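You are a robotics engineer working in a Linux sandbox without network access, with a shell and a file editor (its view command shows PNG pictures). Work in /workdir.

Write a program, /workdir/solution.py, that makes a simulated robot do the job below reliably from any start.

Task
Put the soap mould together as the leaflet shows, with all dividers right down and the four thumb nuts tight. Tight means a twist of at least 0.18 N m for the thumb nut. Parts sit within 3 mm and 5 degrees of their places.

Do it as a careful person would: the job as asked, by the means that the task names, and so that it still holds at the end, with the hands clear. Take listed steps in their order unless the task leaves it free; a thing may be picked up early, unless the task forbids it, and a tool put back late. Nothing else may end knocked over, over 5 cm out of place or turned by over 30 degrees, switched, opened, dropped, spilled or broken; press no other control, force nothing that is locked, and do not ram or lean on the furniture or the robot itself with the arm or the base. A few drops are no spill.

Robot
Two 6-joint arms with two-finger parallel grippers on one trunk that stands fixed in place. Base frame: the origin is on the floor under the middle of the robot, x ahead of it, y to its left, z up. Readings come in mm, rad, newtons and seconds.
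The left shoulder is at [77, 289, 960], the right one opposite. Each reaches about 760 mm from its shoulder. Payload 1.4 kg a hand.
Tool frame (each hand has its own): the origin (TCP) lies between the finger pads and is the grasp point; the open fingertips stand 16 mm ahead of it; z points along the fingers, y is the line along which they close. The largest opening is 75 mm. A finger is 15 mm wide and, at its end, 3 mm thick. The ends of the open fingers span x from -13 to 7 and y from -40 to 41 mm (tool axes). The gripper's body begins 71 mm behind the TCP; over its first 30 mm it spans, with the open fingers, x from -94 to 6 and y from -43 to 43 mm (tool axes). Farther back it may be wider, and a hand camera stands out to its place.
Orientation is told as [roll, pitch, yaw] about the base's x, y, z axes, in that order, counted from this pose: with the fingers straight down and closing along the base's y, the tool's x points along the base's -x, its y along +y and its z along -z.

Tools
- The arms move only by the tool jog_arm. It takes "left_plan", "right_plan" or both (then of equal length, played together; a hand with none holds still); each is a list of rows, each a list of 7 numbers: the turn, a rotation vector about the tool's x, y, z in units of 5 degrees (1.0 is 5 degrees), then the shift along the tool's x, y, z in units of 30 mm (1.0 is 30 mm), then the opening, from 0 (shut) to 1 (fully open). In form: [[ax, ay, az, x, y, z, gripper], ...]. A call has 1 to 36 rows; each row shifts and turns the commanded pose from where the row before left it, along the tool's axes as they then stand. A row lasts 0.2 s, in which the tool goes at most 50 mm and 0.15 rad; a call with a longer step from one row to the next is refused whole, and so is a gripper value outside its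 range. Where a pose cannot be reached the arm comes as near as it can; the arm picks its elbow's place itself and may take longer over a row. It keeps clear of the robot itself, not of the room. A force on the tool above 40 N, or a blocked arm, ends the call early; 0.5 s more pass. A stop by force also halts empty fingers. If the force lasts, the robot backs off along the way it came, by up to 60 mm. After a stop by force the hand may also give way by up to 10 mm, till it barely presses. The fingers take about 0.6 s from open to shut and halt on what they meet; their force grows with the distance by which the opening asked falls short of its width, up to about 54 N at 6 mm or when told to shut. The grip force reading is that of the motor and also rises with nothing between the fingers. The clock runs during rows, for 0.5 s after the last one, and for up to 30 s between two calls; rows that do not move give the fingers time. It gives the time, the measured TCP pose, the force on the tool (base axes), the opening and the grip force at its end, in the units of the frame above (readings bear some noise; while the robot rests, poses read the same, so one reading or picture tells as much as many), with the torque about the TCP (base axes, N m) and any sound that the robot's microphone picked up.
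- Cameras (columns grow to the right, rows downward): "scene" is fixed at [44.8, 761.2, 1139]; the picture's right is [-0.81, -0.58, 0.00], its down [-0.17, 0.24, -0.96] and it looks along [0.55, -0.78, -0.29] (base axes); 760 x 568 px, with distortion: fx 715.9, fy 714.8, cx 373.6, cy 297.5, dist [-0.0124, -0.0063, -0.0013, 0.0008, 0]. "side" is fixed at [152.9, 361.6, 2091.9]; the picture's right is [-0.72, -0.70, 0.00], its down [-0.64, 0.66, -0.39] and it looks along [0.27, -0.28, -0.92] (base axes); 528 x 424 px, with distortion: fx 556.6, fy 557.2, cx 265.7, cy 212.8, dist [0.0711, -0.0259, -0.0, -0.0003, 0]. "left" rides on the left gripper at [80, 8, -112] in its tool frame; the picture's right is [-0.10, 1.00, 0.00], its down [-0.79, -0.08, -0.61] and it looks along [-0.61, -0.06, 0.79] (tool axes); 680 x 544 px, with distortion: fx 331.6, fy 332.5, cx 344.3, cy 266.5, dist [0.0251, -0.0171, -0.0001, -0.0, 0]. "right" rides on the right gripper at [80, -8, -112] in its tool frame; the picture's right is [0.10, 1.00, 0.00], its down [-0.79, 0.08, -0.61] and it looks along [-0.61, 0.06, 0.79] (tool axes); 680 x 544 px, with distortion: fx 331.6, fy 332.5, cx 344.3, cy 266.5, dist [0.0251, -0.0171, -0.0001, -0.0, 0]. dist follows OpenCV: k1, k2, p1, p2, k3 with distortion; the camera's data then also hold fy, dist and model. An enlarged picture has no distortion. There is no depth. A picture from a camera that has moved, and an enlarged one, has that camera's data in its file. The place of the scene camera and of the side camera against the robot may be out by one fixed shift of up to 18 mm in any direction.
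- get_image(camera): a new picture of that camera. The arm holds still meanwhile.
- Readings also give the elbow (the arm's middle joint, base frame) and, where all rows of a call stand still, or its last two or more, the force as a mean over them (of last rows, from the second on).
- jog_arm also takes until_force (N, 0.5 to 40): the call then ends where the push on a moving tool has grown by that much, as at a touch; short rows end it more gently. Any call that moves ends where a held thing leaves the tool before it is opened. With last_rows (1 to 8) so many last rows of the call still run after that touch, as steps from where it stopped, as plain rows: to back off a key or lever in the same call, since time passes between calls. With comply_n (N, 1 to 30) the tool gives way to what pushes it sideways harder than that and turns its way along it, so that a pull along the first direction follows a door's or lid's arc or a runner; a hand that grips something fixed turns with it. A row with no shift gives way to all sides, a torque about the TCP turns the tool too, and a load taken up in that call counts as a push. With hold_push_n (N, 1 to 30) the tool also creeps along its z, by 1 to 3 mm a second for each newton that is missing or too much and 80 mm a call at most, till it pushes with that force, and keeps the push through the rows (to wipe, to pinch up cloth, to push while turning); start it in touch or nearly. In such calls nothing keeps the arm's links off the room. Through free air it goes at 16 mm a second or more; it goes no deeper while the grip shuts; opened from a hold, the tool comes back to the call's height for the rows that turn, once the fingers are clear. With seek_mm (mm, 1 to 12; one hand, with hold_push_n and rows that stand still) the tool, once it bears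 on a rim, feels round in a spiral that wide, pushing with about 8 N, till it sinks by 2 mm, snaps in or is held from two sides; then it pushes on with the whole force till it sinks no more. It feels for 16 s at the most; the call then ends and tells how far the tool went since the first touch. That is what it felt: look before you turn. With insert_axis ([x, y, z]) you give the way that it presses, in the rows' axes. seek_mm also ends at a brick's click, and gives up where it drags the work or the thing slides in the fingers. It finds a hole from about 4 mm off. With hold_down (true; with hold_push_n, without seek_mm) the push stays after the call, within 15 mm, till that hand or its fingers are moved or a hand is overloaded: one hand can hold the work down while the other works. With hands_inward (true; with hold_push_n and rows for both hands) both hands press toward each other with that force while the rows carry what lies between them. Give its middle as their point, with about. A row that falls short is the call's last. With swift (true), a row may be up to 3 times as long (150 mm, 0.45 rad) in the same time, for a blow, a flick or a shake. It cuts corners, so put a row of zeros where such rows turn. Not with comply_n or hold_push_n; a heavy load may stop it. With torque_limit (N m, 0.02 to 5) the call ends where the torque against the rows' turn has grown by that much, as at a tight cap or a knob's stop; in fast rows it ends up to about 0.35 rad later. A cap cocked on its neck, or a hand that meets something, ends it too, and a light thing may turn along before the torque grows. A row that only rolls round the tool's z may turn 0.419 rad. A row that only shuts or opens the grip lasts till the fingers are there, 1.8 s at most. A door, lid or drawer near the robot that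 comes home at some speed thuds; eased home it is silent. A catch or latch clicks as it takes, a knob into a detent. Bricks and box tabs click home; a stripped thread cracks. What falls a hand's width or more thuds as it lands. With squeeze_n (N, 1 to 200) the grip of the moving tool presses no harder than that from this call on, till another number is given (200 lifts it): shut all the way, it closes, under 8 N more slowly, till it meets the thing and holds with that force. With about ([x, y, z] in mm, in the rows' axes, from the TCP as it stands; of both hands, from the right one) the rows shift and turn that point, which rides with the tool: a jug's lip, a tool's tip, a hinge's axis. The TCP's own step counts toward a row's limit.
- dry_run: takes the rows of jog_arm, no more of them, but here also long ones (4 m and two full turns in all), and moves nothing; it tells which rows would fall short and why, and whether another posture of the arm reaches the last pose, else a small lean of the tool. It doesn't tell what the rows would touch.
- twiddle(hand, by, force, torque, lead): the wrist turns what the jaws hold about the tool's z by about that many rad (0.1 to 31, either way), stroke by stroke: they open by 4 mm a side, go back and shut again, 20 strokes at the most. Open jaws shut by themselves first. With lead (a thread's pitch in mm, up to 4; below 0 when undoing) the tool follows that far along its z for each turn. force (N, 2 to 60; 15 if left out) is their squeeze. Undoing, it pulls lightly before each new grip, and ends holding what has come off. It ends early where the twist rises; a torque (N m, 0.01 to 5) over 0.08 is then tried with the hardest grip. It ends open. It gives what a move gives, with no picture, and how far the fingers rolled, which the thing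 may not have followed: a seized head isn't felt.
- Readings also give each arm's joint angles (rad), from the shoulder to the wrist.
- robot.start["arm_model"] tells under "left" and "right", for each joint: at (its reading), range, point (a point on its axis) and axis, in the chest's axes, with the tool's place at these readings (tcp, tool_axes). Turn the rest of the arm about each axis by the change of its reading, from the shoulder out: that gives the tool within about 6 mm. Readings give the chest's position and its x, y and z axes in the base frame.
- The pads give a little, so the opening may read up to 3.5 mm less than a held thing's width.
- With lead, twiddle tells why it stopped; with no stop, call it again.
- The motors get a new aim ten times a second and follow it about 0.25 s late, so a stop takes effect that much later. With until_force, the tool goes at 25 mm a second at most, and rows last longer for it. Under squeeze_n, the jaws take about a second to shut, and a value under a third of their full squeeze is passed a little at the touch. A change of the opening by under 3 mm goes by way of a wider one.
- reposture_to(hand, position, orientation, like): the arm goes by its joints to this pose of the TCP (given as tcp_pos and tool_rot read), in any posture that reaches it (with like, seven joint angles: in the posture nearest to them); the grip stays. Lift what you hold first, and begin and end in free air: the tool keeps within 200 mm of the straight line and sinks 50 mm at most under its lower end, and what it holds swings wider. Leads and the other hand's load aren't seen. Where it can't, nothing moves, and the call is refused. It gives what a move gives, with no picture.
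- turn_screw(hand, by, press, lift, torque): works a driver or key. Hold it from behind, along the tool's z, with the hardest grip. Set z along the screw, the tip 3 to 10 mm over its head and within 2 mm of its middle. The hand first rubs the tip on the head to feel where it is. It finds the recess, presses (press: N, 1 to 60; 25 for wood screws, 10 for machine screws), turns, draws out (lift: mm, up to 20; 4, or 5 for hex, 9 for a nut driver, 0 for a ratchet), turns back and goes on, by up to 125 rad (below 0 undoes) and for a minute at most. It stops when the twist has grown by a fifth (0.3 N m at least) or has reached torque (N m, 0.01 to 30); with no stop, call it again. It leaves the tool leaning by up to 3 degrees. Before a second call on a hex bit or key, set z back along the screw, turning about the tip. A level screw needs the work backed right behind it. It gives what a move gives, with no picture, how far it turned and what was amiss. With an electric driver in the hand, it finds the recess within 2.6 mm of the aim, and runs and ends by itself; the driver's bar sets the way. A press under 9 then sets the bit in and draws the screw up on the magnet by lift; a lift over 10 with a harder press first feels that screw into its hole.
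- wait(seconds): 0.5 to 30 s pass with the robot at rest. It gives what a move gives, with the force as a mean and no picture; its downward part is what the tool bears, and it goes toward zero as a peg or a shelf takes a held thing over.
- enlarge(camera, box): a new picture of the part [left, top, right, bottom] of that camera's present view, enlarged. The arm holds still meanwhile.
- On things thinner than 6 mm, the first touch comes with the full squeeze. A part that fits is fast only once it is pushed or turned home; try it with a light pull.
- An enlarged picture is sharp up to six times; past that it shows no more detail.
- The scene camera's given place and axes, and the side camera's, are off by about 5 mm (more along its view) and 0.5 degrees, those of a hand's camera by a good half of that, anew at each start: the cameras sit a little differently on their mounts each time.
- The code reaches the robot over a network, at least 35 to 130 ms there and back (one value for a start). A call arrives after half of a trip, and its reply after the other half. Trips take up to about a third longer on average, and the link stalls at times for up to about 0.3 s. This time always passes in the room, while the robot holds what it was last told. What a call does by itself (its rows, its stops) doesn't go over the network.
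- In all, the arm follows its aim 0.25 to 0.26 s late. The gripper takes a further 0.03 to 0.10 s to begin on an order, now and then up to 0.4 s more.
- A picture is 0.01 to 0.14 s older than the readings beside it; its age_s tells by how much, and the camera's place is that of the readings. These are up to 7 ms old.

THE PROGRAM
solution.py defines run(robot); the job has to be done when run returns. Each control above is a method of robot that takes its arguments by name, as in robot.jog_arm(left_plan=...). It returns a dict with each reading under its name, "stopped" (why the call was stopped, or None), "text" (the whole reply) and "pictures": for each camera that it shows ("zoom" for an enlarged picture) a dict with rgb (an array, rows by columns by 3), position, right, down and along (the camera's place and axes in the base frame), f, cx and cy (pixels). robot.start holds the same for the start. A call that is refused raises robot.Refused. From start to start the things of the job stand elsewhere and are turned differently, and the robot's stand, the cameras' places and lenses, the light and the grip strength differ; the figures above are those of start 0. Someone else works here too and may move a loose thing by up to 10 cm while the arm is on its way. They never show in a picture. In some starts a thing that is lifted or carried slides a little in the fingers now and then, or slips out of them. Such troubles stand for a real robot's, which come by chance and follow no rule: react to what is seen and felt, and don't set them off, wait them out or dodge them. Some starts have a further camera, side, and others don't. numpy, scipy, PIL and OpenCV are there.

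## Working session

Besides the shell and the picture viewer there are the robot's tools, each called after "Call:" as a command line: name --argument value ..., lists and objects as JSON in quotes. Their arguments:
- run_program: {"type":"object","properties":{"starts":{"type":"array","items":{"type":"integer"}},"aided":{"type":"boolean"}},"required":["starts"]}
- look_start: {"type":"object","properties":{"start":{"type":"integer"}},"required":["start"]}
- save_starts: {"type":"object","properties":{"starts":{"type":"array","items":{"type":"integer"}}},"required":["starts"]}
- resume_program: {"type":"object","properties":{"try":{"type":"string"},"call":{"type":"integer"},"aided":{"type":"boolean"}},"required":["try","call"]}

Start 0 reads:
time_s: 0.0
left_tcp_pos: [313.8, 107.6, 964.3]
left_tool_rot: [-0.014, 0.004, -0.014]
left_force: [-0.3, -0.5, -0.1]
left_wrist_torque: [-0.03, -0.01, -0.03]
left_gripper_width: 75.1
left_grasp_force: 0.2
left_joint angles: [0.569, 0.314, 0.0, 1.522, 1.3, 1.557, 0.555]
left_elbow: [145.9, 245.1, 1211.1]
right_tcp_pos: [301.3, -142.4, 963.5]
right_tool_rot: [0.016, 0.002, 0.009]
right_force: [-0.3, -0.2, 0.9]
right_wrist_torque: [0.01, 0.05, -0.01]
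right_gripper_width: 75.1
right_grasp_force: 0.1
right_joint angles: [0.497, 0.201, 0.0, 1.67, 1.265, 1.557, 0.489]
right_elbow: [124.1, -264.8, 1219.0]
chest position: [0.0, 0.1, 960.2]
chest axes: [[1.0, -0.0002, 0.0], [0.0002, 1.0, 0.0], [0.0, 0.0, 1.0]]
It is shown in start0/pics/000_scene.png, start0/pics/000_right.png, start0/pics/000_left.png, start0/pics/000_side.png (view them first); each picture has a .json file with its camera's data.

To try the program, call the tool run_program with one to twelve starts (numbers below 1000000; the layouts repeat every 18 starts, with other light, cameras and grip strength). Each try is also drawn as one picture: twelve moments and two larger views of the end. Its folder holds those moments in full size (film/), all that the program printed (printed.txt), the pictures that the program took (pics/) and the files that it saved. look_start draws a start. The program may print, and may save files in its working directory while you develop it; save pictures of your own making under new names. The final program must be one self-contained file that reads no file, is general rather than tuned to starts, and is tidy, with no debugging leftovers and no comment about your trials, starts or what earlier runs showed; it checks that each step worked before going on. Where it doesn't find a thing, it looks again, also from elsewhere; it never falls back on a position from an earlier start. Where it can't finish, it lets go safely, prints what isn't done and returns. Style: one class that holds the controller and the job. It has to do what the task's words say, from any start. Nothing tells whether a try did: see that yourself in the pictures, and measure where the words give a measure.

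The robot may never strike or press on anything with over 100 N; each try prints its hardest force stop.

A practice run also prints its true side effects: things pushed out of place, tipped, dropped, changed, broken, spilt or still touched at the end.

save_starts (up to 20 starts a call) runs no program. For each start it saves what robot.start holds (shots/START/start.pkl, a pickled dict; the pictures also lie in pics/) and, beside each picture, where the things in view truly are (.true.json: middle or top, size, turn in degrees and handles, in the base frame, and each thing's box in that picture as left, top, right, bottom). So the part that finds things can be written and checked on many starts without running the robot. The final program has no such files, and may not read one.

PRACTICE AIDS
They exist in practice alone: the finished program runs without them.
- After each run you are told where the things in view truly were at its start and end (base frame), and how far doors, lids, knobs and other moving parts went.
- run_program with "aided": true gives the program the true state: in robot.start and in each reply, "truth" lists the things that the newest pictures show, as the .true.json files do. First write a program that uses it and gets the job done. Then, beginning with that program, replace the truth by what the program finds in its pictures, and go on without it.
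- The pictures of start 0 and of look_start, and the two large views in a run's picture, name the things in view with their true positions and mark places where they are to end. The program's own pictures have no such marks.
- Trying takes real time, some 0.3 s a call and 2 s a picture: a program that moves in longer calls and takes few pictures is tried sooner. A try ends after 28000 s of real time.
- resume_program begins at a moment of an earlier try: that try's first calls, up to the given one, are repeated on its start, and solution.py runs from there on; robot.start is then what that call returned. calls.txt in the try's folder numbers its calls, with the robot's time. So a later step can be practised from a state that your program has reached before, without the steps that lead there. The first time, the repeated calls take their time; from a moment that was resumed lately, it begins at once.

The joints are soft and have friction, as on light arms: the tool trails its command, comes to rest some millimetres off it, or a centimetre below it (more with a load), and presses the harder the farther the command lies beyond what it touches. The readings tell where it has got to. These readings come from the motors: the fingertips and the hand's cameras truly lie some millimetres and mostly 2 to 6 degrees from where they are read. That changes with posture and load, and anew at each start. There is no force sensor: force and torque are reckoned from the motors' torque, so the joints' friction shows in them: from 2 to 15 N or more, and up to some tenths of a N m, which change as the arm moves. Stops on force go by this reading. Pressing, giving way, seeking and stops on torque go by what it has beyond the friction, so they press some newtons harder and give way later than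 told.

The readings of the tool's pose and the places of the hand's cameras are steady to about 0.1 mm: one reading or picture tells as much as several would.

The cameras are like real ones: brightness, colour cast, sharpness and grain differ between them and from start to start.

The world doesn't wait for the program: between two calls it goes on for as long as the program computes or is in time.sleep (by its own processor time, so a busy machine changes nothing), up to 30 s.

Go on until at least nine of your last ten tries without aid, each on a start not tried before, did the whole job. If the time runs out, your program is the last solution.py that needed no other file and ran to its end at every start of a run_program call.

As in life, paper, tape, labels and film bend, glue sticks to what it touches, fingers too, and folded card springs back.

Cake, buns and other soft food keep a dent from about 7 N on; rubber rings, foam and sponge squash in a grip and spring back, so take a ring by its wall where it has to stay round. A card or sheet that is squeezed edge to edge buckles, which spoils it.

```bash
cd /workdir; ls -laR . | head -50; nproc; free -g; python3 -V
```

```text
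.:
total 16
drwxr-xr-x  4 agent agent 4096 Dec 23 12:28 .
drwxr-xr-x 22 root  root  4096 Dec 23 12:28 ..
drwxr-xr-x  2 agent agent 4096 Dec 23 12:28 pics
drwxr-xr-x  3 agent agent 4096 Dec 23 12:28 start0

./pics:
total 8
drwxr-xr-x 2 agent agent 4096 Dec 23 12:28 .
drwxr-xr-x 4 agent agent 4096 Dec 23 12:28 ..

./start0:
total 12
drwxr-xr-x 3 agent agent 4096 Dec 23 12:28 .
drwxr-xr-x 4 agent agent 4096 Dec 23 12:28 ..
drwxr-xr-x 2 agent agent 4096 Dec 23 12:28 pics

./start0/pics:
total 1844
drwxr-xr-x 2 agent agent   4096 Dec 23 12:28 .
drwxr-xr-x 3 agent agent   4096 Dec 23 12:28 ..
-rw-r--r-- 1 agent agent    274 Jan  1  1970 000_left.json
-rw-r--r-- 1 agent agent 530868 Jan  1  1970 000_left.png
-rw-r--r-- 1 agent agent    273 Jan  1  1970 000_right.json
-rw-r--r-- 1 agent agent 438437 Jan  1  1970 000_right.png
-rw-r--r-- 1 agent agent    275 Jan  1  1970 000_scene.json
-rw-r--r-- 1 agent agent 508296 Jan  1  1970 000_scene.png
-rw-r--r-- 1 agent agent    274 Jan  1  1970 000_side.json
-rw-r--r-- 1 agent agent 373037 Jan  1  1970 000_side.png
2
               total        used        free      shared  buff/cache   available
Mem:               3           0           3           0           0           3
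Swap:              0           0           0
Python 3.13.15
```

View /workdir/start0/pics/000_scene.png

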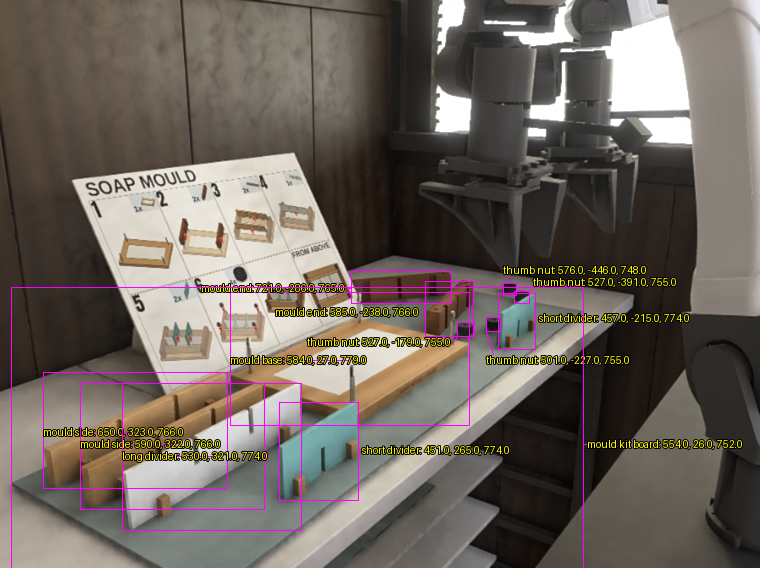

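View /workdir/start0/pics/000_right.png

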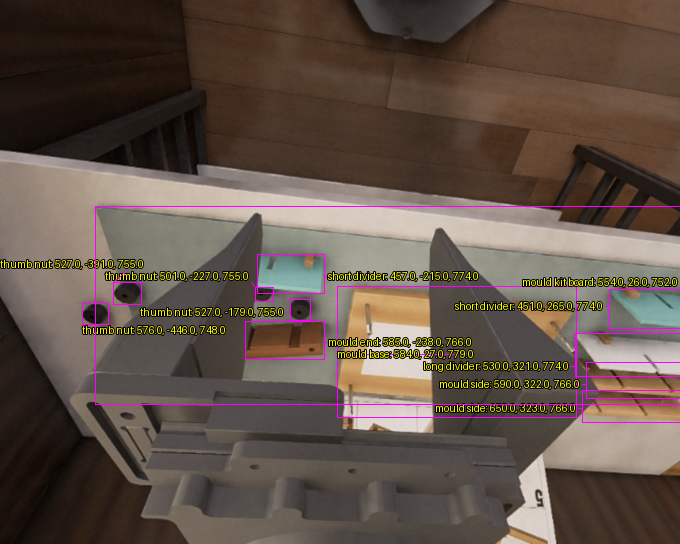

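View /workdir/start0/pics/000_left.png

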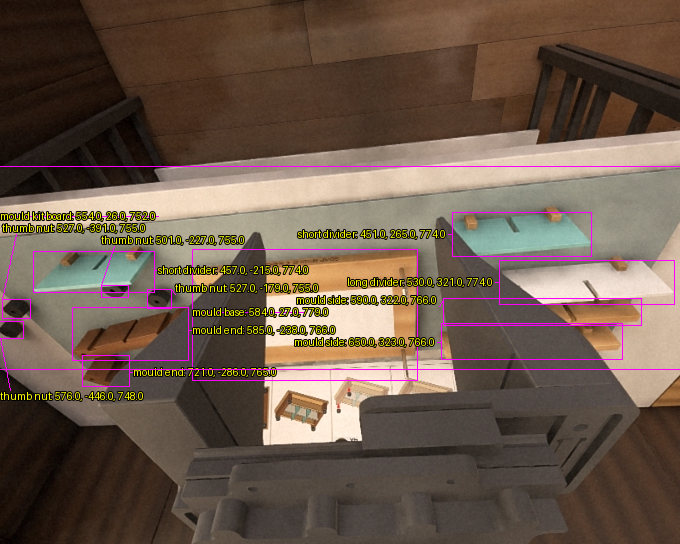

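View /workdir/start0/pics/000_side.png

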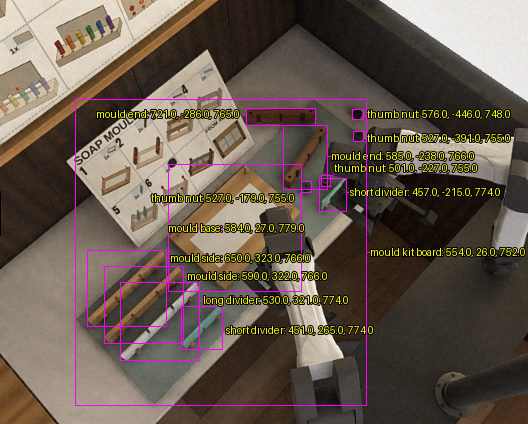

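Call:
save_starts --starts '[0,1,2,3,4,5,6,7,8,9,10,11,12,13,14,15,16,17]'

```text
shots/0: start.pkl, pics/000_scene.true.json, pics/000_right.true.json, pics/000_left.true.json, pics/000_side.true.json
shots/1: start.pkl, pics/000_scene.true.json, pics/000_right.true.json, pics/000_left.true.json, pics/000_side.true.json
shots/2: start.pkl, pics/000_scene.true.json, pics/000_right.true.json, pics/000_left.true.json, pics/000_side.true.json
shots/3: start.pkl, pics/000_scene.true.json, pics/000_right.true.json, pics/000_left.true.json, pics/000_side.true.json
shots/4: start.pkl, pics/000_scene.true.json, pics/000_right.true.json, pics/000_left.true.json, pics/000_side.true.json
shots/5: start.pkl, pics/000_scene.true.json, pics/000_right.true.json, pics/000_left.true.json, pics/000_side.true.json
shots/6: start.pkl, pics/000_scene.true.json, pics/000_right.true.json, pics/000_left.true.json, pics/000_side.true.json
shots/7: start.pkl, pics/000_scene.true.json, pics/000_right.true.json, pics/000_left.true.json, pics/000_side.true.json
shots/8: start.pkl, pics/000_scene.true.json, pics/000_right.true.json, pics/000_left.true.json, pics/000_side.true.json
shots/9: start.pkl, pics/000_scene.true.json, pics/000_right.true.json, pics/000_left.true.json, pics/000_side.true.json
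shots/10: start.pkl, pics/000_scene.true.json, pics/000_right.true.json, pics/000_left.true.json, pics/000_side.true.json
shots/11: start.pkl, pics/000_scene.true.json, pics/000_right.true.json, pics/000_left.true.json, pics/000_side.true.json
shots/12: start.pkl, pics/000_scene.true.json, pics/000_right.true.json, pics/000_left.true.json, pics/000_side.true.json
shots/13: start.pkl, pics/000_scene.true.json, pics/000_right.true.json, pics/000_left.true.json, pics/000_side.true.json
shots/14: start.pkl, pics/000_scene.true.json, pics/000_right.true.json, pics/000_left.true.json, pics/000_side.true.json
shots/15: start.pkl, pics/000_scene.true.json, pics/000_right.true.json, pics/000_left.true.json, pics/000_side.true.json
shots/16: start.pkl, pics/000_scene.true.json, pics/000_right.true.json, pics/000_left.true.json, pics/000_side.true.json
shots/17: start.pkl, pics/000_scene.true.json, pics/000_right.true.json, pics/000_left.true.json, pics/000_side.true.json
```

```bash
cd /workdir; cat start0/pics/*.json; echo; pip list 2>/dev/null; ls shots shots/0 shots/0/*
```

```text
{"position": [235.4, 117.4, 1075.1], "right": [0.1108, 0.9938, -0.0133], "down": [0.7877, -0.0795, 0.611], "along": [0.6061, -0.0782, -0.7915], "f": 331.6, "cx": 344.3, "cy": 266.5, "fy": 332.5, "dist": [0.0251, -0.0171, -0.0001, -0.0, 0], "model": "radial", "age_s": 0.041}{"position": [222.2, -152.7, 1075.0], "right": [-0.107, 0.9941, 0.0165], "down": [0.7873, 0.0747, 0.6121], "along": [0.6072, 0.0784, -0.7907], "f": 331.6, "cx": 344.3, "cy": 266.5, "fy": 332.5, "dist": [0.0251, -0.0171, -0.0001, -0.0, 0], "model": "radial", "age_s": 0.022}{"position": [44.8, 761.2, 1139.0], "right": [-0.815, -0.5795, 0.0], "down": [-0.1687, 0.2372, -0.9567], "along": [0.5544, -0.7797, -0.2911], "f": 715.9, "cx":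 373.6, "cy": 297.5, "fy": 714.8, "dist": [-0.0124, -0.0063, -0.0013, 0.0008, 0], "model": "radial", "age_s": 0.103}{"position": [152.9, 361.6, 2091.9], "right": [-0.7176, -0.6965, 0.0], "down": [-0.6418, 0.6613, -0.3883], "along": [0.2704, -0.2787, -0.9215], "f": 556.6, "cx": 265.7, "cy": 212.8, "fy": 557.2, "dist": [0.0711, -0.0259, -0.0, -0.0003, 0], "model": "radial", "age_s": 0.061}
shots/0/start.pkl

shots:
0
1
10
11
12
13
14
15
16
17
2
3
4
5
6
7
8
9

shots/0:
pics
start.pkl

shots/0/pics:
000_left.json
000_left.png
000_left.true.json
000_right.json
000_right.png
000_right.true.json
000_scene.json
000_scene.png
000_scene.true.json
000_side.json
000_side.png
000_side.true.json
```

```bash
cd /workdir; cat shots/0/pics/000_scene.true.json; echo; python3 -c "
import pickle
d=pickle.load(open('shots/0/start.pkl','rb'))
for k,v in d.items():
    if k=='pictures':
        for c,p in v.items(): print(c,{a:(b.shape if a=='rgb' else b) for a,b in p.items()})
    else: print(k,repr(v))
import cv2,scipy,numpy,PIL
print(cv2.__version__,scipy.__version__,numpy.__version__,PIL.__version__)
"; python3 -c "import matplotlib" ; python3 -c "import torch"; python3 -c "import sklearn"; which gcc g++ cc
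```

```text
{"time_s": 0.0, "things": [{"name": "mould base", "centre": [584.0, 27.0, 779.0], "size": [280.0, 200.0, 65.0], "yaw": -89.0, "tilt": 0, "foot_top_z": [746.0, 811.0], "box": [230, 292, 469, 425]}, {"name": "mould end", "centre": [721.0, -286.0, 765.0], "size": [190.0, 22.0, 40.0], "yaw": -136.0, "tilt": 4, "foot_top_z": [740.0, 790.0], "box": [351, 271, 451, 303]}, {"name": "mould side", "centre": [650.0, 323.0, 766.0], "size": [231.0, 12.0, 40.0], "yaw": -89.0, "tilt": 0, "foot_top_z": [746.0, 786.0], "box": [43, 372, 227, 488]}, {"name": "short divider", "centre": [451.0, 265.0, 774.0], "size": [118.0, 5.0, 56.0], "yaw": -89.0, "tilt": 0, "foot_top_z": [746.0, 802.0], "box": [279, 402, 358, 500]}, {"name": "mould end", "centre": [585.0, -238.0, 766.0], "size": [190.0, 22.0, 40.0], "yaw": -78.0, "tilt": 0, "foot_top_z": [746.0, 786.0], "box": [425, 281, 473, 336]}, {"name": "mould side", "centre": [590.0, 322.0, 766.0], "size": [231.0, 12.0, 40.0], "yaw": -89.0, "tilt": 0, "foot_top_z": [746.0, 786.0], "box": [80, 383, 264, 509]}, {"name": "short divider", "centre": [457.0, -215.0, 774.0], "size": [118.0, 5.0, 56.0], "yaw": -89.0, "tilt": 0, "foot_top_z": [746.0, 802.0], "box": [498, 293, 535, 349]}, {"name": "long divider", "centre": [530.0, 321.0, 774.0], "size": [231.0, 5.0, 56.0], "yaw": -89.0, "tilt": 0, "foot_top_z": [746.0, 802.0], "box": [122, 383, 301, 530]}, {"name": "thumb nut", "centre": [527.0, -179.0, 755.0], "size": [26.0, 25.0, 17.0], "yaw": -89.0, "tilt": 0, "foot_top_z": [746.0, 763.0], "box": [457, 322, 474, 336]}, {"name": "thumb nut", "centre": [501.0, -227.0, 755.0], "size": [26.0, 25.0, 17.0], "yaw": -116.0, "tilt": 0, "foot_top_z": [746.0, 763.0], "box": [486, 317, 500, 331]}, {"name": "thumb nut", "centre": [527.0, -391.0, 755.0], "size":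 [26.0, 25.0, 17.0], "yaw": 137.0, "tilt": 0, "foot_top_z": [746.0, 763.0], "box": [514, 291, 529, 303]}, {"name": "thumb nut", "centre": [576.0, -446.0, 748.0], "size": [26.0, 25.0, 17.0], "yaw": -110.0, "tilt": 0, "foot_top_z": [740.0, 757.0], "box": [503, 283, 516, 295]}, {"name": "mould kit board", "centre": [554.0, 26.0, 752.0], "size": [860.0, 280.0, 24.0], "yaw": -89.0, "tilt": 0, "foot_top_z": [740.0, 764.0], "box": [11, 287, 583, 598]}]}
stopped None
text 'time_s: 0.0\nleft_tcp_pos: [313.8, 107.6, 964.3]\nleft_tool_rot: [-0.014, 0.004, -0.014]\nleft_force: [-0.3, -0.5, -0.1]\nleft_wrist_torque: [-0.03, -0.01, -0.03]\nleft_gripper_width: 75.1\nleft_grasp_force: 0.2\nleft_joint angles: [0.569, 0.314, 0.0, 1.522, 1.3, 1.557, 0.555]\nleft_elbow: [145.9, 245.1, 1211.1]\nright_tcp_pos: [301.3, -142.4, 963.5]\nright_tool_rot: [0.016, 0.002, 0.009]\nright_force: [-0.3, -0.2, 0.9]\nright_wrist_torque: [0.01, 0.05, -0.01]\nright_gripper_width: 75.1\nright_grasp_force: 0.1\nright_joint angles: [0.497, 0.201, 0.0, 1.67, 1.265, 1.557, 0.489]\nright_elbow: [124.1, -264.8, 1219.0]\nchest position: [0.0, 0.1, 960.2]\nchest axes: [[1.0, -0.0002, 0.0], [0.0002, 1.0, 0.0], [0.0, 0.0, 1.0]]'
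time_s 0.0
left_tcp_pos [313.8, 107.6, 964.3]
left_tool_rot [-0.014, 0.004, -0.014]
left_force [-0.3, -0.5, -0.1]
left_wrist_torque [-0.03, -0.01, -0.03]
left_gripper_width 75.1
left_grasp_force 0.2
left_joint angles [0.569, 0.314, 0.0, 1.522, 1.3, 1.557, 0.555]
left_elbow [145.9, 245.1, 1211.1]
right_tcp_pos [301.3, -142.4, 963.5]
right_tool_rot [0.016, 0.002, 0.009]
right_force [-0.3, -0.2, 0.9]
right_wrist_torque [0.01, 0.05, -0.01]
right_gripper_width 75.1
right_grasp_force 0.1
right_joint angles [0.497, 0.201, 0.0, 1.67, 1.265, 1.557, 0.489]
right_elbow [124.1, -264.8, 1219.0]
chest position [0.0, 0.1, 960.2]
chest axes [[1.0, -0.0002, 0.0], [0.0002, 1.0, 0.0], [0.0, 0.0, 1.0]]
scene {'position': array([  44.8,  761.2, 1139. ]), 'right': array([-0.815 , -0.5795,  0.    ]), 'down': array([-0.1687,  0.2372, -0.9567]), 'along': array([ 0.5544, -0.7797, -0.2911]), 'f': 715.9, 'cx': 373.6, 'cy': 297.5, 'fy': 714.8, 'dist': array([-0.0124, -0.0063, -0.0013,  0.0008,  0.    ]), 'model': 'radial', 'age_s': 0.103, 'rgb': (568, 760, 3)}
right {'position': array([ 222.2, -152.7, 1075. ]), 'right': array([-0.107 ,  0.9941,  0.0165]), 'down': array([0.7873, 0.0747, 0.6121]), 'along': array([ 0.6072,  0.0784, -0.7907]), 'f': 331.6, 'cx': 344.3, 'cy': 266.5, 'fy': 332.5, 'dist': array([ 0.0251, -0.0171, -0.0001, -0.    ,  0.    ]), 'model': 'radial', 'age_s': 0.022, 'rgb': (544, 680, 3)}
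left {'position': array([ 235.4,  117.4, 1075.1]), 'right': array([ 0.1108,  0.9938, -0.0133]), 'down': array([ 0.7877, -0.0795,  0.611 ]), 'along': array([ 0.6061, -0.0782, -0.7915]), 'f': 331.6, 'cx': 344.3, 'cy': 266.5, 'fy': 332.5, 'dist': array([ 0.0251, -0.0171, -0.0001, -0.    ,  0.    ]), 'model': 'radial', 'age_s': 0.041, 'rgb': (544, 680, 3)}
side {'position': array([ 152.9,  361.6, 2091.9]), 'right': array([-0.7176, -0.6965,  0.    ]), 'down': array([-0.6418,  0.6613, -0.3883]), 'along': array([ 0.2704, -0.2787, -0.9215]), 'f': 556.6, 'cx': 265.7, 'cy': 212.8, 'fy': 557.2, 'dist': array([ 0.0711, -0.0259, -0.    , -0.0003,  0.    ]), 'model': 'radial', 'age_s': 0.061, 'rgb': (424, 528, 3)}
arm_model {'left': {'at': [0.56898, 0.31451, 0.0, 1.52263, 1.29957, 1.55736, 0.55536], 'range': [[-2.58309, 3.01942], [-1.53589, 2.05949], [0.0, 0.0], [0.03491, 3.05433], [-1.53589, 1.53589], [0.03491, 3.10669], [-2.05949, 2.05949]], 'point': [[60.0, 300.0, -40.9], [76.8, 289.2, 0.0], [76.8, 289.2, 0.0], [145.6, 245.2, 251.1], [358.1, 109.4, 244.5], [391.7, 87.9, 170.7], [358.3, 108.7, 135.2]], 'axis': [[0.0, 0.0, -1.0], [0.5387, 0.8425, 0.0], [0.0, 0.0, 0.0], [0.5387, 0.8425, 0.0], [0.5387, 0.8425, 0.0], [0.8425, -0.5387, 0.0051], [0.003, 0.014, 0.9999]], 'slides': [False, False, False, False, False, False, False], 'tcp': [313.9, 107.5, 4.3], 'tool_axes': [[-0.9999, 0.0137, 0.0028], [0.0136, 0.9998, -0.014], [-0.003, -0.014, -0.9999]]}, 'right': {'at': [0.49812, 0.20141, 0.0, 1.66941, 1.26501, 1.55631, 0.48904], 'range': [[-2.58309, 3.01942], [-1.53589, 2.05949], [0.0, 0.0], [0.03491, 3.05433], [-1.53589, 1.53589], [0.03491, 3.10669], [-2.05949, 2.05949]], 'point': [[60.0, -300.0, -40.9], [77.6, -290.4, 0.0], [77.6, -290.4, 0.0], [124.0, -265.2, 258.7], [345.1, -144.9, 243.6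], [380.2, -125.8, 169.8], [345.5, -144.1, 134.3]], 'axis': [[0.0, 0.0, 1.0], [-0.4778, 0.8784, 0.0], [0.0, 0.0, 0.0], [-0.4778, 0.8784, 0.0], [-0.4778, 0.8784, 0.0], [-0.8784, -0.4778, -0.0058], [-0.0019, 0.0155, -0.9999]], 'slides': [False, False, False, False, False, False, False], 'tcp': [301.2, -142.5, 3.4], 'tool_axes': [[-1.0, -0.0092, 0.0018], [-0.0092, 0.9998, 0.0156], [-0.0019, 0.0155, -0.9999]]}}
4.12.0 1.16.1 2.3.5 12.3.0Traceback (most recent call last):
  File "<string>", line 1, in <module>
    import matplotlib
ModuleNotFoundError: No module named 'matplotlib'
Traceback (most recent call last):
  File "<string>", line 1, in <module>
    import torch
ModuleNotFoundError: No module named 'torch'
Traceback (most recent call last):
  File "<string>", line 1, in <module>
    import sklearn
ModuleNotFoundError: No module named 'sklearn'
which: no gcc in (/usr/local/sbin:/usr/local/bin:/usr/sbin:/usr/bin:/sbin:/bin)
which: no g++ in (/usr/local/sbin:/usr/local/bin:/usr/sbin:/usr/bin:/sbin:/bin)
which: no cc in (/usr/local/sbin:/usr/local/bin:/usr/sbin:/usr/bin:/sbin:/bin)
```

```bash
cd /workdir; cat > solution.py <<'E'
def run(robot):
    r=robot.enlarge(camera="scene", box=[60,140,380,400])
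    print({k:v for k,v in r['pictures']['zoom'].items() if k!='rgb'}, r['pictures']['zoom']['rgb'].shape)
    print(r['text'])
    robot.enlarge(camera="scene", box=[80,180,240,300])
    robot.enlarge(camera="scene", box=[190,160,350,280])
    robot.enlarge(camera="scene", box=[120,270,280,390])
    robot.enlarge(camera="scene", box=[220,230,380,350])
    robot.enlarge(camera="scene", box=[20,360,380,560])
    robot.enlarge(camera="scene", box=[220,280,480,440])
    robot.enlarge(camera="scene", box=[400,250,560,370])
    robot.enlarge(camera="side", box=[60,40,280,250])
    robot.enlarge(camera="side", box=[230,90,380,220])
    robot.enlarge(camera="side", box=[70,230,250,390])
E
mkdir -p tools; python3 - <<'E'
import json,glob
for s in range(18):
    th={}
    for f in glob.glob(f'shots/{s}/pics/*.true.json'):
        for t in json.load(open(f))['things']:
            th[(t['name'],tuple(t['centre']))]=t
    print('start',s, json.load(open(f'shots/{s}/pics/000_scene.json'))['position'])
    for k in sorted(th):
        t=th[k]; print('   ',t['name'],t['centre'],t['size'],t['yaw'],t['tilt'],t['foot_top_z'])
E
```

```text
start 0 [44.8, 761.2, 1139.0]
    long divider [530.0, 321.0, 774.0] [231.0, 5.0, 56.0] -89.0 0 [746.0, 802.0]
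    mould base [584.0, 27.0, 779.0] [280.0, 200.0, 65.0] -89.0 0 [746.0, 811.0]
    mould end [585.0, -238.0, 766.0] [190.0, 22.0, 40.0] -78.0 0 [746.0, 786.0]
    mould end [721.0, -286.0, 765.0] [190.0, 22.0, 40.0] -136.0 4 [740.0, 790.0]
    mould kit board [554.0, 26.0, 752.0] [860.0, 280.0, 24.0] -89.0 0 [740.0, 764.0]
    mould side [590.0, 322.0, 766.0] [231.0, 12.0, 40.0] -89.0 0 [746.0, 786.0]
    mould side [650.0, 323.0, 766.0] [231.0, 12.0, 40.0] -89.0 0 [746.0, 786.0]
    short divider [451.0, 265.0, 774.0] [118.0, 5.0, 56.0] -89.0 0 [746.0, 802.0]
    short divider [457.0, -215.0, 774.0] [118.0, 5.0, 56.0] -89.0 0 [746.0, 802.0]
    thumb nut [501.0, -227.0, 755.0] [26.0, 25.0, 17.0] -116.0 0 [746.0, 763.0]
    thumb nut [527.0, -391.0, 755.0] [26.0, 25.0, 17.0] 137.0 0 [746.0, 763.0]
    thumb nut [527.0, -179.0, 755.0] [26.0, 25.0, 17.0] -89.0 0 [746.0, 763.0]
    thumb nut [576.0, -446.0, 748.0] [26.0, 25.0, 17.0] -110.0 0 [740.0, 757.0]
start 1 [-11.4, 823.9, 1195.6]
    long divider [486.0, 373.0, 774.0] [231.0, 5.0, 56.0] -90.0 0 [746.0, 802.0]
    mould base [477.0, 75.0, 779.0] [280.0, 200.0, 65.0] -90.0 0 [746.0, 811.0]
    mould end [419.0, -387.0, 764.0] [190.0, 22.0, 40.0] 67.0 3 [740.0, 789.0]
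    mould end [694.0, -196.0, 764.0] [190.0, 22.0, 40.0] 160.0 3 [740.0, 788.0]
    mould kit board [506.0, 78.0, 752.0] [860.0, 280.0, 24.0] -90.0 0 [740.0, 764.0]
    mould side [546.0, 373.0, 766.0] [231.0, 12.0, 40.0] -90.0 0 [746.0, 786.0]
    mould side [680.0, 426.0, 764.0] [231.0, 12.0, 40.0] 59.0 4 [740.0, 788.0]
    short divider [406.0, -162.0, 774.0] [118.0, 5.0, 56.0] -90.0 0 [746.0, 802.0]
    short divider [406.0, 318.0, 774.0] [118.0, 5.0, 56.0] -90.0 0 [746.0, 802.0]
    thumb nut [476.0, -247.0, 755.0] [26.0, 25.0, 17.0] -90.0 0 [746.0, 763.0]
    thumb nut [476.0, -187.0, 755.0] [26.0, 25.0, 17.0] -90.0 0 [746.0, 763.0]
    thumb nut [495.0, -112.0, 755.0] [26.0, 25.0, 17.0] -46.0 0 [746.0, 763.0]
    thumb nut [622.0, -313.0, 755.0] [26.0, 25.0, 17.0] -131.0 0 [746.0, 763.0]
start 2 [84.7, 739.8, 1145.1]
    long divider [486.0, 273.0, 774.0] [231.0, 5.0, 56.0] -90.0 0 [746.0, 802.0]
    mould base [542.0, -7.0, 779.0] [280.0, 200.0, 65.0] 93.0 0 [746.0, 811.0]
    mould end [549.0, -302.0, 766.0] [190.0, 22.0, 40.0] 93.0 0 [746.0, 786.0]
    mould end [673.0, -305.0, 765.0] [190.0, 22.0, 40.0] 33.0 3 [740.0, 789.0]
    mould kit board [506.0, -22.0, 752.0] [860.0, 280.0, 24.0] -90.0 0 [740.0, 764.0]
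    mould side [546.0, 273.0, 766.0] [231.0, 12.0, 40.0] -90.0 0 [746.0, 786.0]
    mould side [703.0, 225.0, 764.0] [231.0, 12.0, 40.0] 9.0 2 [740.0, 788.0]
    short divider [406.0, -262.0, 774.0] [118.0, 5.0, 56.0] -90.0 0 [746.0, 802.0]
    short divider [406.0, 218.0, 774.0] [118.0, 5.0, 56.0] -90.0 0 [746.0, 802.0]
    thumb nut [437.0, -240.0, 755.0] [26.0, 25.0, 17.0] 73.0 0 [746.0, 763.0]
    thumb nut [451.0, -352.0, 755.0] [26.0, 25.0, 17.0] -114.0 0 [746.0, 763.0]
    thumb nut [499.0, -336.0, 755.0] [26.0, 25.0, 17.0] -13.0 0 [746.0, 763.0]
    thumb nut [590.0, -436.0, 755.0] [26.0, 25.0, 17.0] 157.0 0 [746.0, 763.0]
start 3 [531.2, 965.9, 1228.1]
    long divider [531.0, 335.0, 774.0] [231.0, 5.0, 56.0] -91.0 0 [746.0, 802.0]
    mould base [577.0, 39.0, 779.0] [280.0, 200.0, 65.0] -91.0 0 [746.0, 811.0]
    mould end [583.0, -256.0, 766.0] [190.0, 22.0, 40.0] -91.0 0 [746.0, 786.0]
    mould end [678.0, -330.0, 766.0] [190.0, 22.0, 40.0] -72.0 0 [746.0, 786.0]
    mould kit board [547.0, 39.0, 752.0] [860.0, 280.0, 24.0] -91.0 0 [740.0, 764.0]
    mould side [481.0, 409.0, 766.0] [231.0, 12.0, 40.0] 91.0 0 [746.0, 786.0]
    mould side [728.0, 307.0, 765.0] [231.0, 12.0, 40.0] 3.0 2 [740.0, 789.0]
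    short divider [444.0, -199.0, 774.0] [118.0, 5.0, 56.0] -91.0 0 [746.0, 802.0]
    short divider [450.0, 281.0, 774.0] [118.0, 5.0, 56.0] -91.0 0 [746.0, 802.0]
    thumb nut [458.0, -316.0, 755.0] [26.0, 25.0, 17.0] 14.0 0 [746.0, 763.0]
    thumb nut [510.0, -215.0, 755.0] [26.0, 25.0, 17.0] -147.0 0 [746.0, 763.0]
    thumb nut [513.0, -285.0, 755.0] [26.0, 25.0, 17.0] -91.0 0 [746.0, 763.0]
    thumb nut [514.0, -165.0, 755.0] [26.0, 25.0, 17.0] -91.0 0 [746.0, 763.0]
start 4 [-90.9, 1125.8, 1306.3]
    long divider [472.0, 266.0, 774.0] [231.0, 5.0, 56.0] -89.0 0 [746.0, 802.0]
    mould base [525.0, -29.0, 779.0] [280.0, 200.0, 65.0] -89.0 0 [746.0, 811.0]
    mould end [616.0, -288.0, 766.0] [190.0, 22.0, 40.0] -180.0 0 [746.0, 786.0]
    mould end [630.0, -426.0, 766.0] [190.0, 22.0, 40.0] 61.0 0 [746.0, 786.0]
    mould kit board [495.0, -29.0, 752.0] [860.0, 280.0, 24.0] -89.0 0 [740.0, 764.0]
    mould side [532.0, 266.0, 766.0] [231.0, 12.0, 40.0] -89.0 0 [746.0, 786.0]
    mould side [672.0, 319.0, 750.0] [231.0, 12.0, 40.0] -108.0 93 [740.0, 759.0]
    short divider [393.0, 210.0, 774.0] [118.0, 5.0, 56.0] -89.0 0 [746.0, 802.0]
    short divider [397.0, -270.0, 774.0] [118.0, 5.0, 56.0] -89.0 0 [746.0, 802.0]
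    thumb nut [420.0, -390.0, 755.0] [26.0, 25.0, 17.0] -120.0 0 [746.0, 763.0]
    thumb nut [441.0, -203.0, 755.0] [26.0, 25.0, 17.0] 165.0 0 [746.0, 763.0]
    thumb nut [448.0, -278.0, 755.0] [26.0, 25.0, 17.0] -127.0 0 [746.0, 763.0]
    thumb nut [508.0, -405.0, 755.0] [26.0, 25.0, 17.0] 47.0 0 [746.0, 763.0]
start 5 [153.4, 827.7, 1312.4]
    long divider [486.0, 323.0, 774.0] [231.0, 5.0, 56.0] -90.0 0 [746.0, 802.0]
    mould base [516.0, 29.0, 779.0] [280.0, 200.0, 65.0] 84.0 0 [746.0, 811.0]
    mould end [571.0, -323.0, 766.0] [190.0, 22.0, 40.0] 87.0 0 [746.0, 786.0]
    mould end [630.0, -357.0, 766.0] [190.0, 22.0, 40.0] -96.0 0 [746.0, 786.0]
    mould kit board [506.0, 28.0, 752.0] [860.0, 280.0, 24.0] -90.0 0 [740.0, 764.0]
    mould side [546.0, 323.0, 766.0] [231.0, 12.0, 40.0] -90.0 0 [746.0, 786.0]
    mould side [606.0, 323.0, 766.0] [231.0, 12.0, 40.0] -90.0 0 [746.0, 786.0]
    short divider [406.0, -212.0, 774.0] [118.0, 5.0, 56.0] -90.0 0 [746.0, 802.0]
    short divider [406.0, 268.0, 774.0] [118.0, 5.0, 56.0] -90.0 0 [746.0, 802.0]
    thumb nut [436.0, -304.0, 755.0] [26.0, 25.0, 17.0] 37.0 0 [746.0, 763.0]
    thumb nut [476.0, -237.0, 755.0] [26.0, 25.0, 17.0] -90.0 0 [746.0, 763.0]
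    thumb nut [500.0, -388.0, 755.0] [26.0, 25.0, 17.0] -18.0 0 [746.0, 763.0]
    thumb nut [546.0, -174.0, 755.0] [26.0, 25.0, 17.0] -126.0 0 [746.0, 763.0]
start 6 [-76.0, 816.8, 1242.2]
    long divider [438.0, 365.0, 774.0] [231.0, 5.0, 56.0] -91.0 0 [746.0, 802.0]
    mould base [485.0, 70.0, 779.0] [280.0, 200.0, 65.0] -91.0 0 [746.0, 811.0]
    mould end [491.0, -225.0, 766.0] [190.0, 22.0, 40.0] -91.0 0 [746.0, 786.0]
    mould end [631.0, -260.0, 764.0] [190.0, 22.0, 40.0] -132.0 3 [740.0, 788.0]
    mould kit board [455.0, 70.0, 752.0] [860.0, 280.0, 24.0] -91.0 0 [740.0, 764.0]
    mould side [498.0, 365.0, 766.0] [231.0, 12.0, 40.0] -91.0 0 [746.0, 786.0]
    mould side [618.0, 424.0, 765.0] [231.0, 12.0, 40.0] -63.0 5 [740.0, 789.0]
    short divider [352.0, -169.0, 774.0] [118.0, 5.0, 56.0] -91.0 0 [746.0, 802.0]
    short divider [357.0, 311.0, 774.0] [118.0, 5.0, 56.0] -91.0 0 [746.0, 802.0]
    soap mould leaflet [712.0, 70.0, 873.0] [420.0, 193.0, 265.0] -90.0 0 [740.0, 1005.0]
    thumb nut [395.0, -249.0, 755.0] [26.0, 25.0, 17.0] 93.0 0 [746.0, 763.0]
    thumb nut [422.0, -135.0, 755.0] [26.0, 25.0, 17.0] -91.0 0 [746.0, 763.0]
    thumb nut [443.0, -269.0, 755.0] [26.0, 25.0, 17.0] 100.0 0 [746.0, 763.0]
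    thumb nut [529.0, -435.0, 748.0] [26.0, 25.0, 17.0] 175.0 0 [740.0, 757.0]
start 7 [177.8, 834.7, 1221.5]
    long divider [476.0, 233.0, 774.0] [231.0, 5.0, 56.0] -89.0 0 [746.0, 802.0]
    mould base [531.0, -61.0, 779.0] [280.0, 200.0, 65.0] -89.0 0 [746.0, 811.0]
    mould end [545.0, -356.0, 766.0] [190.0, 22.0, 40.0] -89.0 0 [746.0, 786.0]
    mould end [608.0, -391.0, 766.0] [190.0, 22.0, 40.0] 80.0 0 [746.0, 786.0]
    mould kit board [501.0, -61.0, 752.0] [860.0, 280.0, 24.0] -89.0 0 [740.0, 764.0]
    mould side [536.0, 234.0, 766.0] [231.0, 12.0, 40.0] -89.0 0 [746.0, 786.0]
    mould side [619.0, 310.0, 766.0] [231.0, 12.0, 40.0] -103.0 0 [746.0, 786.0]
    short divider [397.0, 177.0, 774.0] [118.0, 5.0, 56.0] -89.0 0 [746.0, 802.0]
    short divider [404.0, -303.0, 774.0] [118.0, 5.0, 56.0] -89.0 0 [746.0, 802.0]
    thumb nut [429.0, -433.0, 755.0] [26.0, 25.0, 17.0] 140.0 0 [746.0, 763.0]
    thumb nut [483.0, -293.0, 755.0] [26.0, 25.0, 17.0] -170.0 0 [746.0, 763.0]
    thumb nut [499.0, -399.0, 755.0] [26.0, 25.0, 17.0] 37.0 0 [746.0, 763.0]
    thumb nut [503.0, -340.0, 755.0] [26.0, 25.0, 17.0] 162.0 0 [746.0, 763.0]
start 8 [49.0, 1204.1, 1215.0]
    long divider [486.0, 373.0, 774.0] [231.0, 5.0, 56.0] -90.0 0 [746.0, 802.0]
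    mould base [502.0, 104.0, 779.0] [280.0, 200.0, 65.0] 170.0 0 [746.0, 811.0]
    mould end [530.0, -408.0, 760.0] [190.0, 22.0, 40.0] 158.0 0 [740.0, 780.0]
    mould end [531.0, -234.0, 766.0] [190.0, 22.0, 40.0] 95.0 0 [746.0, 786.0]
    mould kit board [506.0, 78.0, 752.0] [860.0, 280.0, 24.0] -90.0 0 [740.0, 764.0]
    mould side [546.0, 373.0, 766.0] [231.0, 12.0, 40.0] -90.0 0 [746.0, 786.0]
    mould side [715.0, 411.0, 764.0] [231.0, 12.0, 40.0] -139.0 2 [740.0, 787.0]
    short divider [406.0, -162.0, 774.0] [118.0, 5.0, 56.0] -90.0 0 [746.0, 802.0]
    short divider [406.0, 318.0, 774.0] [118.0, 5.0, 56.0] -90.0 0 [746.0, 802.0]
    thumb nut [476.0, -307.0, 755.0] [26.0, 25.0, 17.0] -90.0 0 [746.0, 763.0]
    thumb nut [476.0, -187.0, 755.0] [26.0, 25.0, 17.0] -90.0 0 [746.0, 763.0]
    thumb nut [484.0, -263.0, 755.0] [26.0, 25.0, 17.0] -166.0 0 [746.0, 763.0]
    thumb nut [543.0, -101.0, 755.0] [26.0, 25.0, 17.0] -156.0 0 [746.0, 763.0]
start 9 [215.5, 852.9, 1282.3]
    long divider [443.0, 372.0, 774.0] [231.0, 5.0, 56.0] -90.0 0 [746.0, 802.0]
    mould base [493.0, 77.0, 779.0] [280.0, 200.0, 65.0] -90.0 0 [746.0, 811.0]
    mould end [504.0, -218.0, 766.0] [190.0, 22.0, 40.0] -90.0 0 [746.0, 786.0]
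    mould end [652.0, -196.0, 764.0] [190.0, 22.0, 40.0] -24.0 3 [740.0, 788.0]
    mould kit board [463.0, 77.0, 752.0] [860.0, 280.0, 24.0] -90.0 0 [740.0, 764.0]
    mould side [302.0, 291.0, 760.0] [231.0, 12.0, 40.0] -83.0 0 [740.0, 780.0]
    mould side [587.0, 387.0, 766.0] [231.0, 12.0, 40.0] 158.0 0 [746.0, 786.0]
    short divider [363.0, -163.0, 774.0] [118.0, 5.0, 56.0] -90.0 0 [746.0, 802.0]
    short divider [363.0, 317.0, 774.0] [118.0, 5.0, 56.0] -90.0 0 [746.0, 802.0]
    thumb nut [396.0, -128.0, 755.0] [26.0, 25.0, 17.0] -179.0 0 [746.0, 763.0]
    thumb nut [423.0, -274.0, 755.0] [26.0, 25.0, 17.0] -96.0 0 [746.0, 763.0]
    thumb nut [431.0, -350.0, 755.0] [26.0, 25.0, 17.0] 9.0 0 [746.0, 763.0]
    thumb nut [455.0, -222.0, 755.0] [26.0, 25.0, 17.0] 92.0 0 [746.0, 763.0]
start 10 [-64.2, 834.4, 1160.7]
    long divider [425.0, 373.0, 774.0] [231.0, 5.0, 56.0] -89.0 0 [746.0, 802.0]
    mould base [440.0, 83.0, 779.0] [280.0, 200.0, 65.0] -91.0 0 [746.0, 811.0]
    mould end [436.0, -374.0, 763.0] [190.0, 22.0, 40.0] -5.0 20 [740.0, 785.0]
    mould end [554.0, -229.0, 766.0] [190.0, 22.0, 40.0] -141.0 0 [746.0, 786.0]
    mould kit board [449.0, 79.0, 752.0] [860.0, 280.0, 24.0] -89.0 0 [740.0, 764.0]
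    mould side [485.0, 374.0, 766.0] [231.0, 12.0, 40.0] -89.0 0 [746.0, 786.0]
    mould side [545.0, 375.0, 766.0] [231.0, 12.0, 40.0] -89.0 0 [746.0, 786.0]
    short divider [346.0, 317.0, 774.0] [118.0, 5.0, 56.0] -89.0 0 [746.0, 802.0]
    short divider [353.0, -163.0, 774.0] [118.0, 5.0, 56.0] -89.0 0 [746.0, 802.0]
    soap mould leaflet [717.0, 78.0, 873.0] [420.0, 193.0, 265.0] -90.0 0 [740.0, 1005.0]
    thumb nut [381.0, -267.0, 755.0] [26.0, 25.0, 17.0] 139.0 0 [746.0, 763.0]
    thumb nut [387.0, -120.0, 755.0] [26.0, 25.0, 17.0] 165.0 0 [746.0, 763.0]
    thumb nut [414.0, -194.0, 755.0] [26.0, 25.0, 17.0] 165.0 0 [746.0, 763.0]
    thumb nut [424.0, -247.0, 755.0] [26.0, 25.0, 17.0] -89.0 0 [746.0, 763.0]
start 11 [254.0, 880.6, 1063.4]
    long divider [493.0, 291.0, 774.0] [231.0, 5.0, 56.0] -91.0 0 [746.0, 802.0]
    mould base [507.0, -30.0, 779.0] [280.0, 200.0, 65.0] 0.0 0 [746.0, 811.0]
    mould end [552.0, -363.0, 766.0] [190.0, 22.0, 40.0] 97.0 0 [746.0, 786.0]
    mould end [658.0, -348.0, 765.0] [190.0, 22.0, 40.0] -66.0 6 [740.0, 790.0]
    mould kit board [510.0, -4.0, 752.0] [860.0, 280.0, 24.0] -91.0 0 [740.0, 764.0]
    mould side [459.0, 296.0, 766.0] [231.0, 12.0, 40.0] 93.0 0 [746.0, 786.0]
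    mould side [682.0, 322.0, 764.0] [231.0, 12.0, 40.0] 63.0 4 [740.0, 788.0]
    short divider [407.0, -243.0, 774.0] [118.0, 5.0, 56.0] -91.0 0 [746.0, 802.0]
    short divider [413.0, 237.0, 774.0] [118.0, 5.0, 56.0] -91.0 0 [746.0, 802.0]
    thumb nut [440.0, -373.0, 755.0] [26.0, 25.0, 17.0] -70.0 0 [746.0, 763.0]
    thumb nut [455.0, -187.0, 755.0] [26.0, 25.0, 17.0] -51.0 0 [746.0, 763.0]
    thumb nut [465.0, -296.0, 755.0] [26.0, 25.0, 17.0] -136.0 0 [746.0, 763.0]
    thumb nut [491.0, -463.0, 748.0] [26.0, 25.0, 17.0] -175.0 0 [740.0, 757.0]
start 12 [19.0, 763.0, 1121.5]
    long divider [436.0, 273.0, 774.0] [231.0, 5.0, 56.0] -90.0 0 [746.0, 802.0]
    mould base [444.0, -31.0, 779.0] [280.0, 200.0, 65.0] 178.0 0 [746.0, 811.0]
    mould end [351.0, -459.0, 766.0] [190.0, 22.0, 40.0] -124.0 4 [740.0, 792.0]
    mould end [593.0, -381.0, 766.0] [190.0, 22.0, 40.0] 80.0 0 [746.0, 786.0]
    mould kit board [456.0, -22.0, 752.0] [860.0, 280.0, 24.0] -90.0 0 [740.0, 764.0]
    mould side [496.0, 273.0, 766.0] [231.0, 12.0, 40.0] -90.0 0 [746.0, 786.0]
    mould side [685.0, 331.0, 763.0] [231.0, 12.0, 40.0] -139.0 2 [740.0, 786.0]
    short divider [356.0, -262.0, 774.0] [118.0, 5.0, 56.0] -90.0 0 [746.0, 802.0]
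    short divider [356.0, 218.0, 774.0] [118.0, 5.0, 56.0] -90.0 0 [746.0, 802.0]
    soap mould leaflet [720.0, -2.0, 873.0] [420.0, 193.0, 265.0] -92.0 0 [740.0, 1005.0]
    thumb nut [426.0, -287.0, 755.0] [26.0, 25.0, 17.0] -90.0 0 [746.0, 763.0]
    thumb nut [445.0, -208.0, 755.0] [26.0, 25.0, 17.0] -14.0 0 [746.0, 763.0]
    thumb nut [466.0, -358.0, 755.0] [26.0, 25.0, 17.0] 171.0 0 [746.0, 763.0]
    thumb nut [509.0, -474.0, 752.0] [26.0, 25.0, 17.0] 1.0 90 [736.0, 769.0]
start 13 [59.9, 772.0, 1197.1]
    long divider [528.0, 300.0, 774.0] [231.0, 5.0, 56.0] -89.0 0 [746.0, 802.0]
    mould base [584.0, 6.0, 779.0] [280.0, 200.0, 65.0] -89.0 0 [746.0, 811.0]
    mould end [423.0, -222.0, 766.0] [190.0, 22.0, 40.0] 86.0 0 [746.0, 786.0]
    mould end [704.0, -343.0, 766.0] [190.0, 22.0, 40.0] -54.0 6 [740.0, 792.0]
    mould kit board [554.0, 5.0, 752.0] [860.0, 280.0, 24.0] -89.0 0 [740.0, 764.0]
    mould side [504.0, 305.0, 766.0] [231.0, 12.0, 40.0] -88.0 0 [746.0, 786.0]
    mould side [588.0, 301.0, 766.0] [231.0, 12.0, 40.0] -89.0 0 [746.0, 786.0]
    short divider [449.0, 243.0, 774.0] [118.0, 5.0, 56.0] -89.0 0 [746.0, 802.0]
    short divider [459.0, -237.0, 774.0] [118.0, 5.0, 56.0] -89.0 0 [746.0, 802.0]
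    thumb nut [495.0, -218.0, 755.0] [26.0, 25.0, 17.0] -121.0 0 [746.0, 763.0]
    thumb nut [506.0, -371.0, 755.0] [26.0, 25.0, 17.0] -163.0 0 [746.0, 763.0]
    thumb nut [553.0, -263.0, 755.0] [26.0, 25.0, 17.0] 128.0 0 [746.0, 763.0]
    thumb nut [602.0, -416.0, 755.0] [26.0, 25.0, 17.0] 178.0 0 [746.0, 763.0]
start 14 [194.6, 953.7, 1156.5]
    long divider [436.0, 386.0, 774.0] [231.0, 5.0, 56.0] -90.0 0 [746.0, 802.0]
    mould base [487.0, 91.0, 779.0] [280.0, 200.0, 65.0] -90.0 0 [746.0, 811.0]
    mould end [498.0, -204.0, 766.0] [190.0, 22.0, 40.0] -90.0 0 [746.0, 786.0]
    mould end [639.0, -238.0, 764.0] [190.0, 22.0, 40.0] 129.0 3 [740.0, 788.0]
    mould kit board [457.0, 91.0, 752.0] [860.0, 280.0, 24.0] -90.0 0 [740.0, 764.0]
    mould side [496.0, 386.0, 766.0] [231.0, 12.0, 40.0] -90.0 0 [746.0, 786.0]
    mould side [556.0, 386.0, 766.0] [231.0, 12.0, 40.0] -90.0 0 [746.0, 786.0]
    short divider [356.0, 330.0, 774.0] [118.0, 5.0, 56.0] -90.0 0 [746.0, 802.0]
    short divider [358.0, -150.0, 774.0] [118.0, 5.0, 56.0] -90.0 0 [746.0, 802.0]
    thumb nut [389.0, -190.0, 755.0] [26.0, 25.0, 17.0] 8.0 0 [746.0, 763.0]
    thumb nut [427.0, -89.0, 755.0] [26.0, 25.0, 17.0] -9.0 0 [746.0, 763.0]
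    thumb nut [444.0, -229.0, 755.0] [26.0, 25.0, 17.0] 35.0 0 [746.0, 763.0]
    thumb nut [453.0, -347.0, 751.0] [26.0, 25.0, 17.0] -21.0 42 [734.0, 769.0]
start 15 [473.6, 1021.4, 1193.6]
    long divider [524.0, 381.0, 774.0] [231.0, 5.0, 56.0] -90.0 0 [746.0, 802.0]
    mould base [574.0, 87.0, 779.0] [280.0, 200.0, 65.0] -90.0 0 [746.0, 811.0]
    mould end [476.0, -361.0, 765.0] [190.0, 22.0, 40.0] -89.0 3 [740.0, 791.0]
    mould end [629.0, -308.0, 766.0] [190.0, 22.0, 40.0] 93.0 0 [746.0, 786.0]
    mould kit board [544.0, 86.0, 752.0] [860.0, 280.0, 24.0] -90.0 0 [740.0, 764.0]
    mould side [584.0, 382.0, 766.0] [231.0, 12.0, 40.0] -90.0 0 [746.0, 786.0]
    mould side [708.0, 438.0, 760.0] [231.0, 12.0, 40.0] -88.0 0 [740.0, 780.0]
    short divider [444.0, -154.0, 774.0] [118.0, 5.0, 56.0] -90.0 0 [746.0, 802.0]
    short divider [444.0, 326.0, 774.0] [118.0, 5.0, 56.0] -90.0 0 [746.0, 802.0]
    thumb nut [514.0, -239.0, 755.0] [26.0, 25.0, 17.0] -90.0 0 [746.0, 763.0]
    thumb nut [514.0, -119.0, 755.0] [26.0, 25.0, 17.0] -90.0 0 [746.0, 763.0]
    thumb nut [521.0, -362.0, 752.0] [26.0, 25.0, 17.0] -5.0 90 [736.0, 769.0]
    thumb nut [533.0, -177.0, 755.0] [26.0, 25.0, 17.0] -109.0 0 [746.0, 763.0]
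start 16 [143.1, 891.4, 1167.6]
    long divider [436.0, 373.0, 774.0] [231.0, 5.0, 56.0] -90.0 0 [746.0, 802.0]
    mould base [486.0, 78.0, 779.0] [280.0, 200.0, 65.0] -90.0 0 [746.0, 811.0]
    mould end [477.0, -393.0, 764.0] [190.0, 22.0, 40.0] -30.0 4 [740.0, 787.0]
    mould end [637.0, -190.0, 764.0] [190.0, 22.0, 40.0] 160.0 3 [740.0, 789.0]
    mould kit board [456.0, 78.0, 752.0] [860.0, 280.0, 24.0] -90.0 0 [740.0, 764.0]
    mould side [496.0, 373.0, 766.0] [231.0, 12.0, 40.0] -90.0 0 [746.0, 786.0]
    mould side [650.0, 408.0, 764.0] [231.0, 12.0, 40.0] -46.0 3 [740.0, 788.0]
    short divider [356.0, -162.0, 774.0] [118.0, 5.0, 56.0] -90.0 0 [746.0, 802.0]
    short divider [356.0, 318.0, 774.0] [118.0, 5.0, 56.0] -90.0 0 [746.0, 802.0]
    soap mould leaflet [725.0, 86.0, 873.0] [420.0, 193.0, 265.0] -91.0 0 [740.0, 1005.0]
    thumb nut [387.0, -128.0, 755.0] [26.0, 25.0, 17.0] 103.0 0 [746.0, 763.0]
    thumb nut [407.0, -286.0, 755.0] [26.0, 25.0, 17.0] -1.0 0 [746.0, 763.0]
    thumb nut [426.0, -247.0, 755.0] [26.0, 25.0, 17.0] -90.0 0 [746.0, 763.0]
    thumb nut [426.0, -187.0, 755.0] [26.0, 25.0, 17.0] -90.0 0 [746.0, 763.0]
start 17 [-222.3, 1110.0, 1284.7]
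    long divider [486.0, 373.0, 774.0] [231.0, 5.0, 56.0] -90.0 0 [746.0, 802.0]
    mould base [536.0, 78.0, 779.0] [280.0, 200.0, 65.0] -90.0 0 [746.0, 811.0]
    mould end [546.0, -217.0, 766.0] [190.0, 22.0, 40.0] -90.0 0 [746.0, 786.0]
    mould end [626.0, -310.0, 766.0] [190.0, 22.0, 40.0] 100.0 0 [746.0, 786.0]
    mould kit board [506.0, 78.0, 752.0] [860.0, 280.0, 24.0] -90.0 0 [740.0, 764.0]
    mould side [350.0, 322.0, 760.0] [231.0, 12.0, 40.0] -91.0 0 [740.0, 780.0]
    mould side [647.0, 433.0, 766.0] [231.0, 12.0, 40.0] -140.0 4 [740.0, 792.0]
    short divider [406.0, -162.0, 774.0] [118.0, 5.0, 56.0] -90.0 0 [746.0, 802.0]
    short divider [406.0, 318.0, 774.0] [118.0, 5.0, 56.0] -90.0 0 [746.0, 802.0]
    thumb nut [433.0, -261.0, 755.0] [26.0, 25.0, 17.0] 129.0 0 [746.0, 763.0]
    thumb nut [451.0, -92.0, 755.0] [26.0, 25.0, 17.0] -149.0 0 [746.0, 763.0]
    thumb nut [460.0, -163.0, 755.0] [26.0, 25.0, 17.0] -134.0 0 [746.0, 763.0]
    thumb nut [507.0, -341.0, 755.0] [26.0, 25.0, 17.0] -106.0 0 [746.0, 763.0]
```

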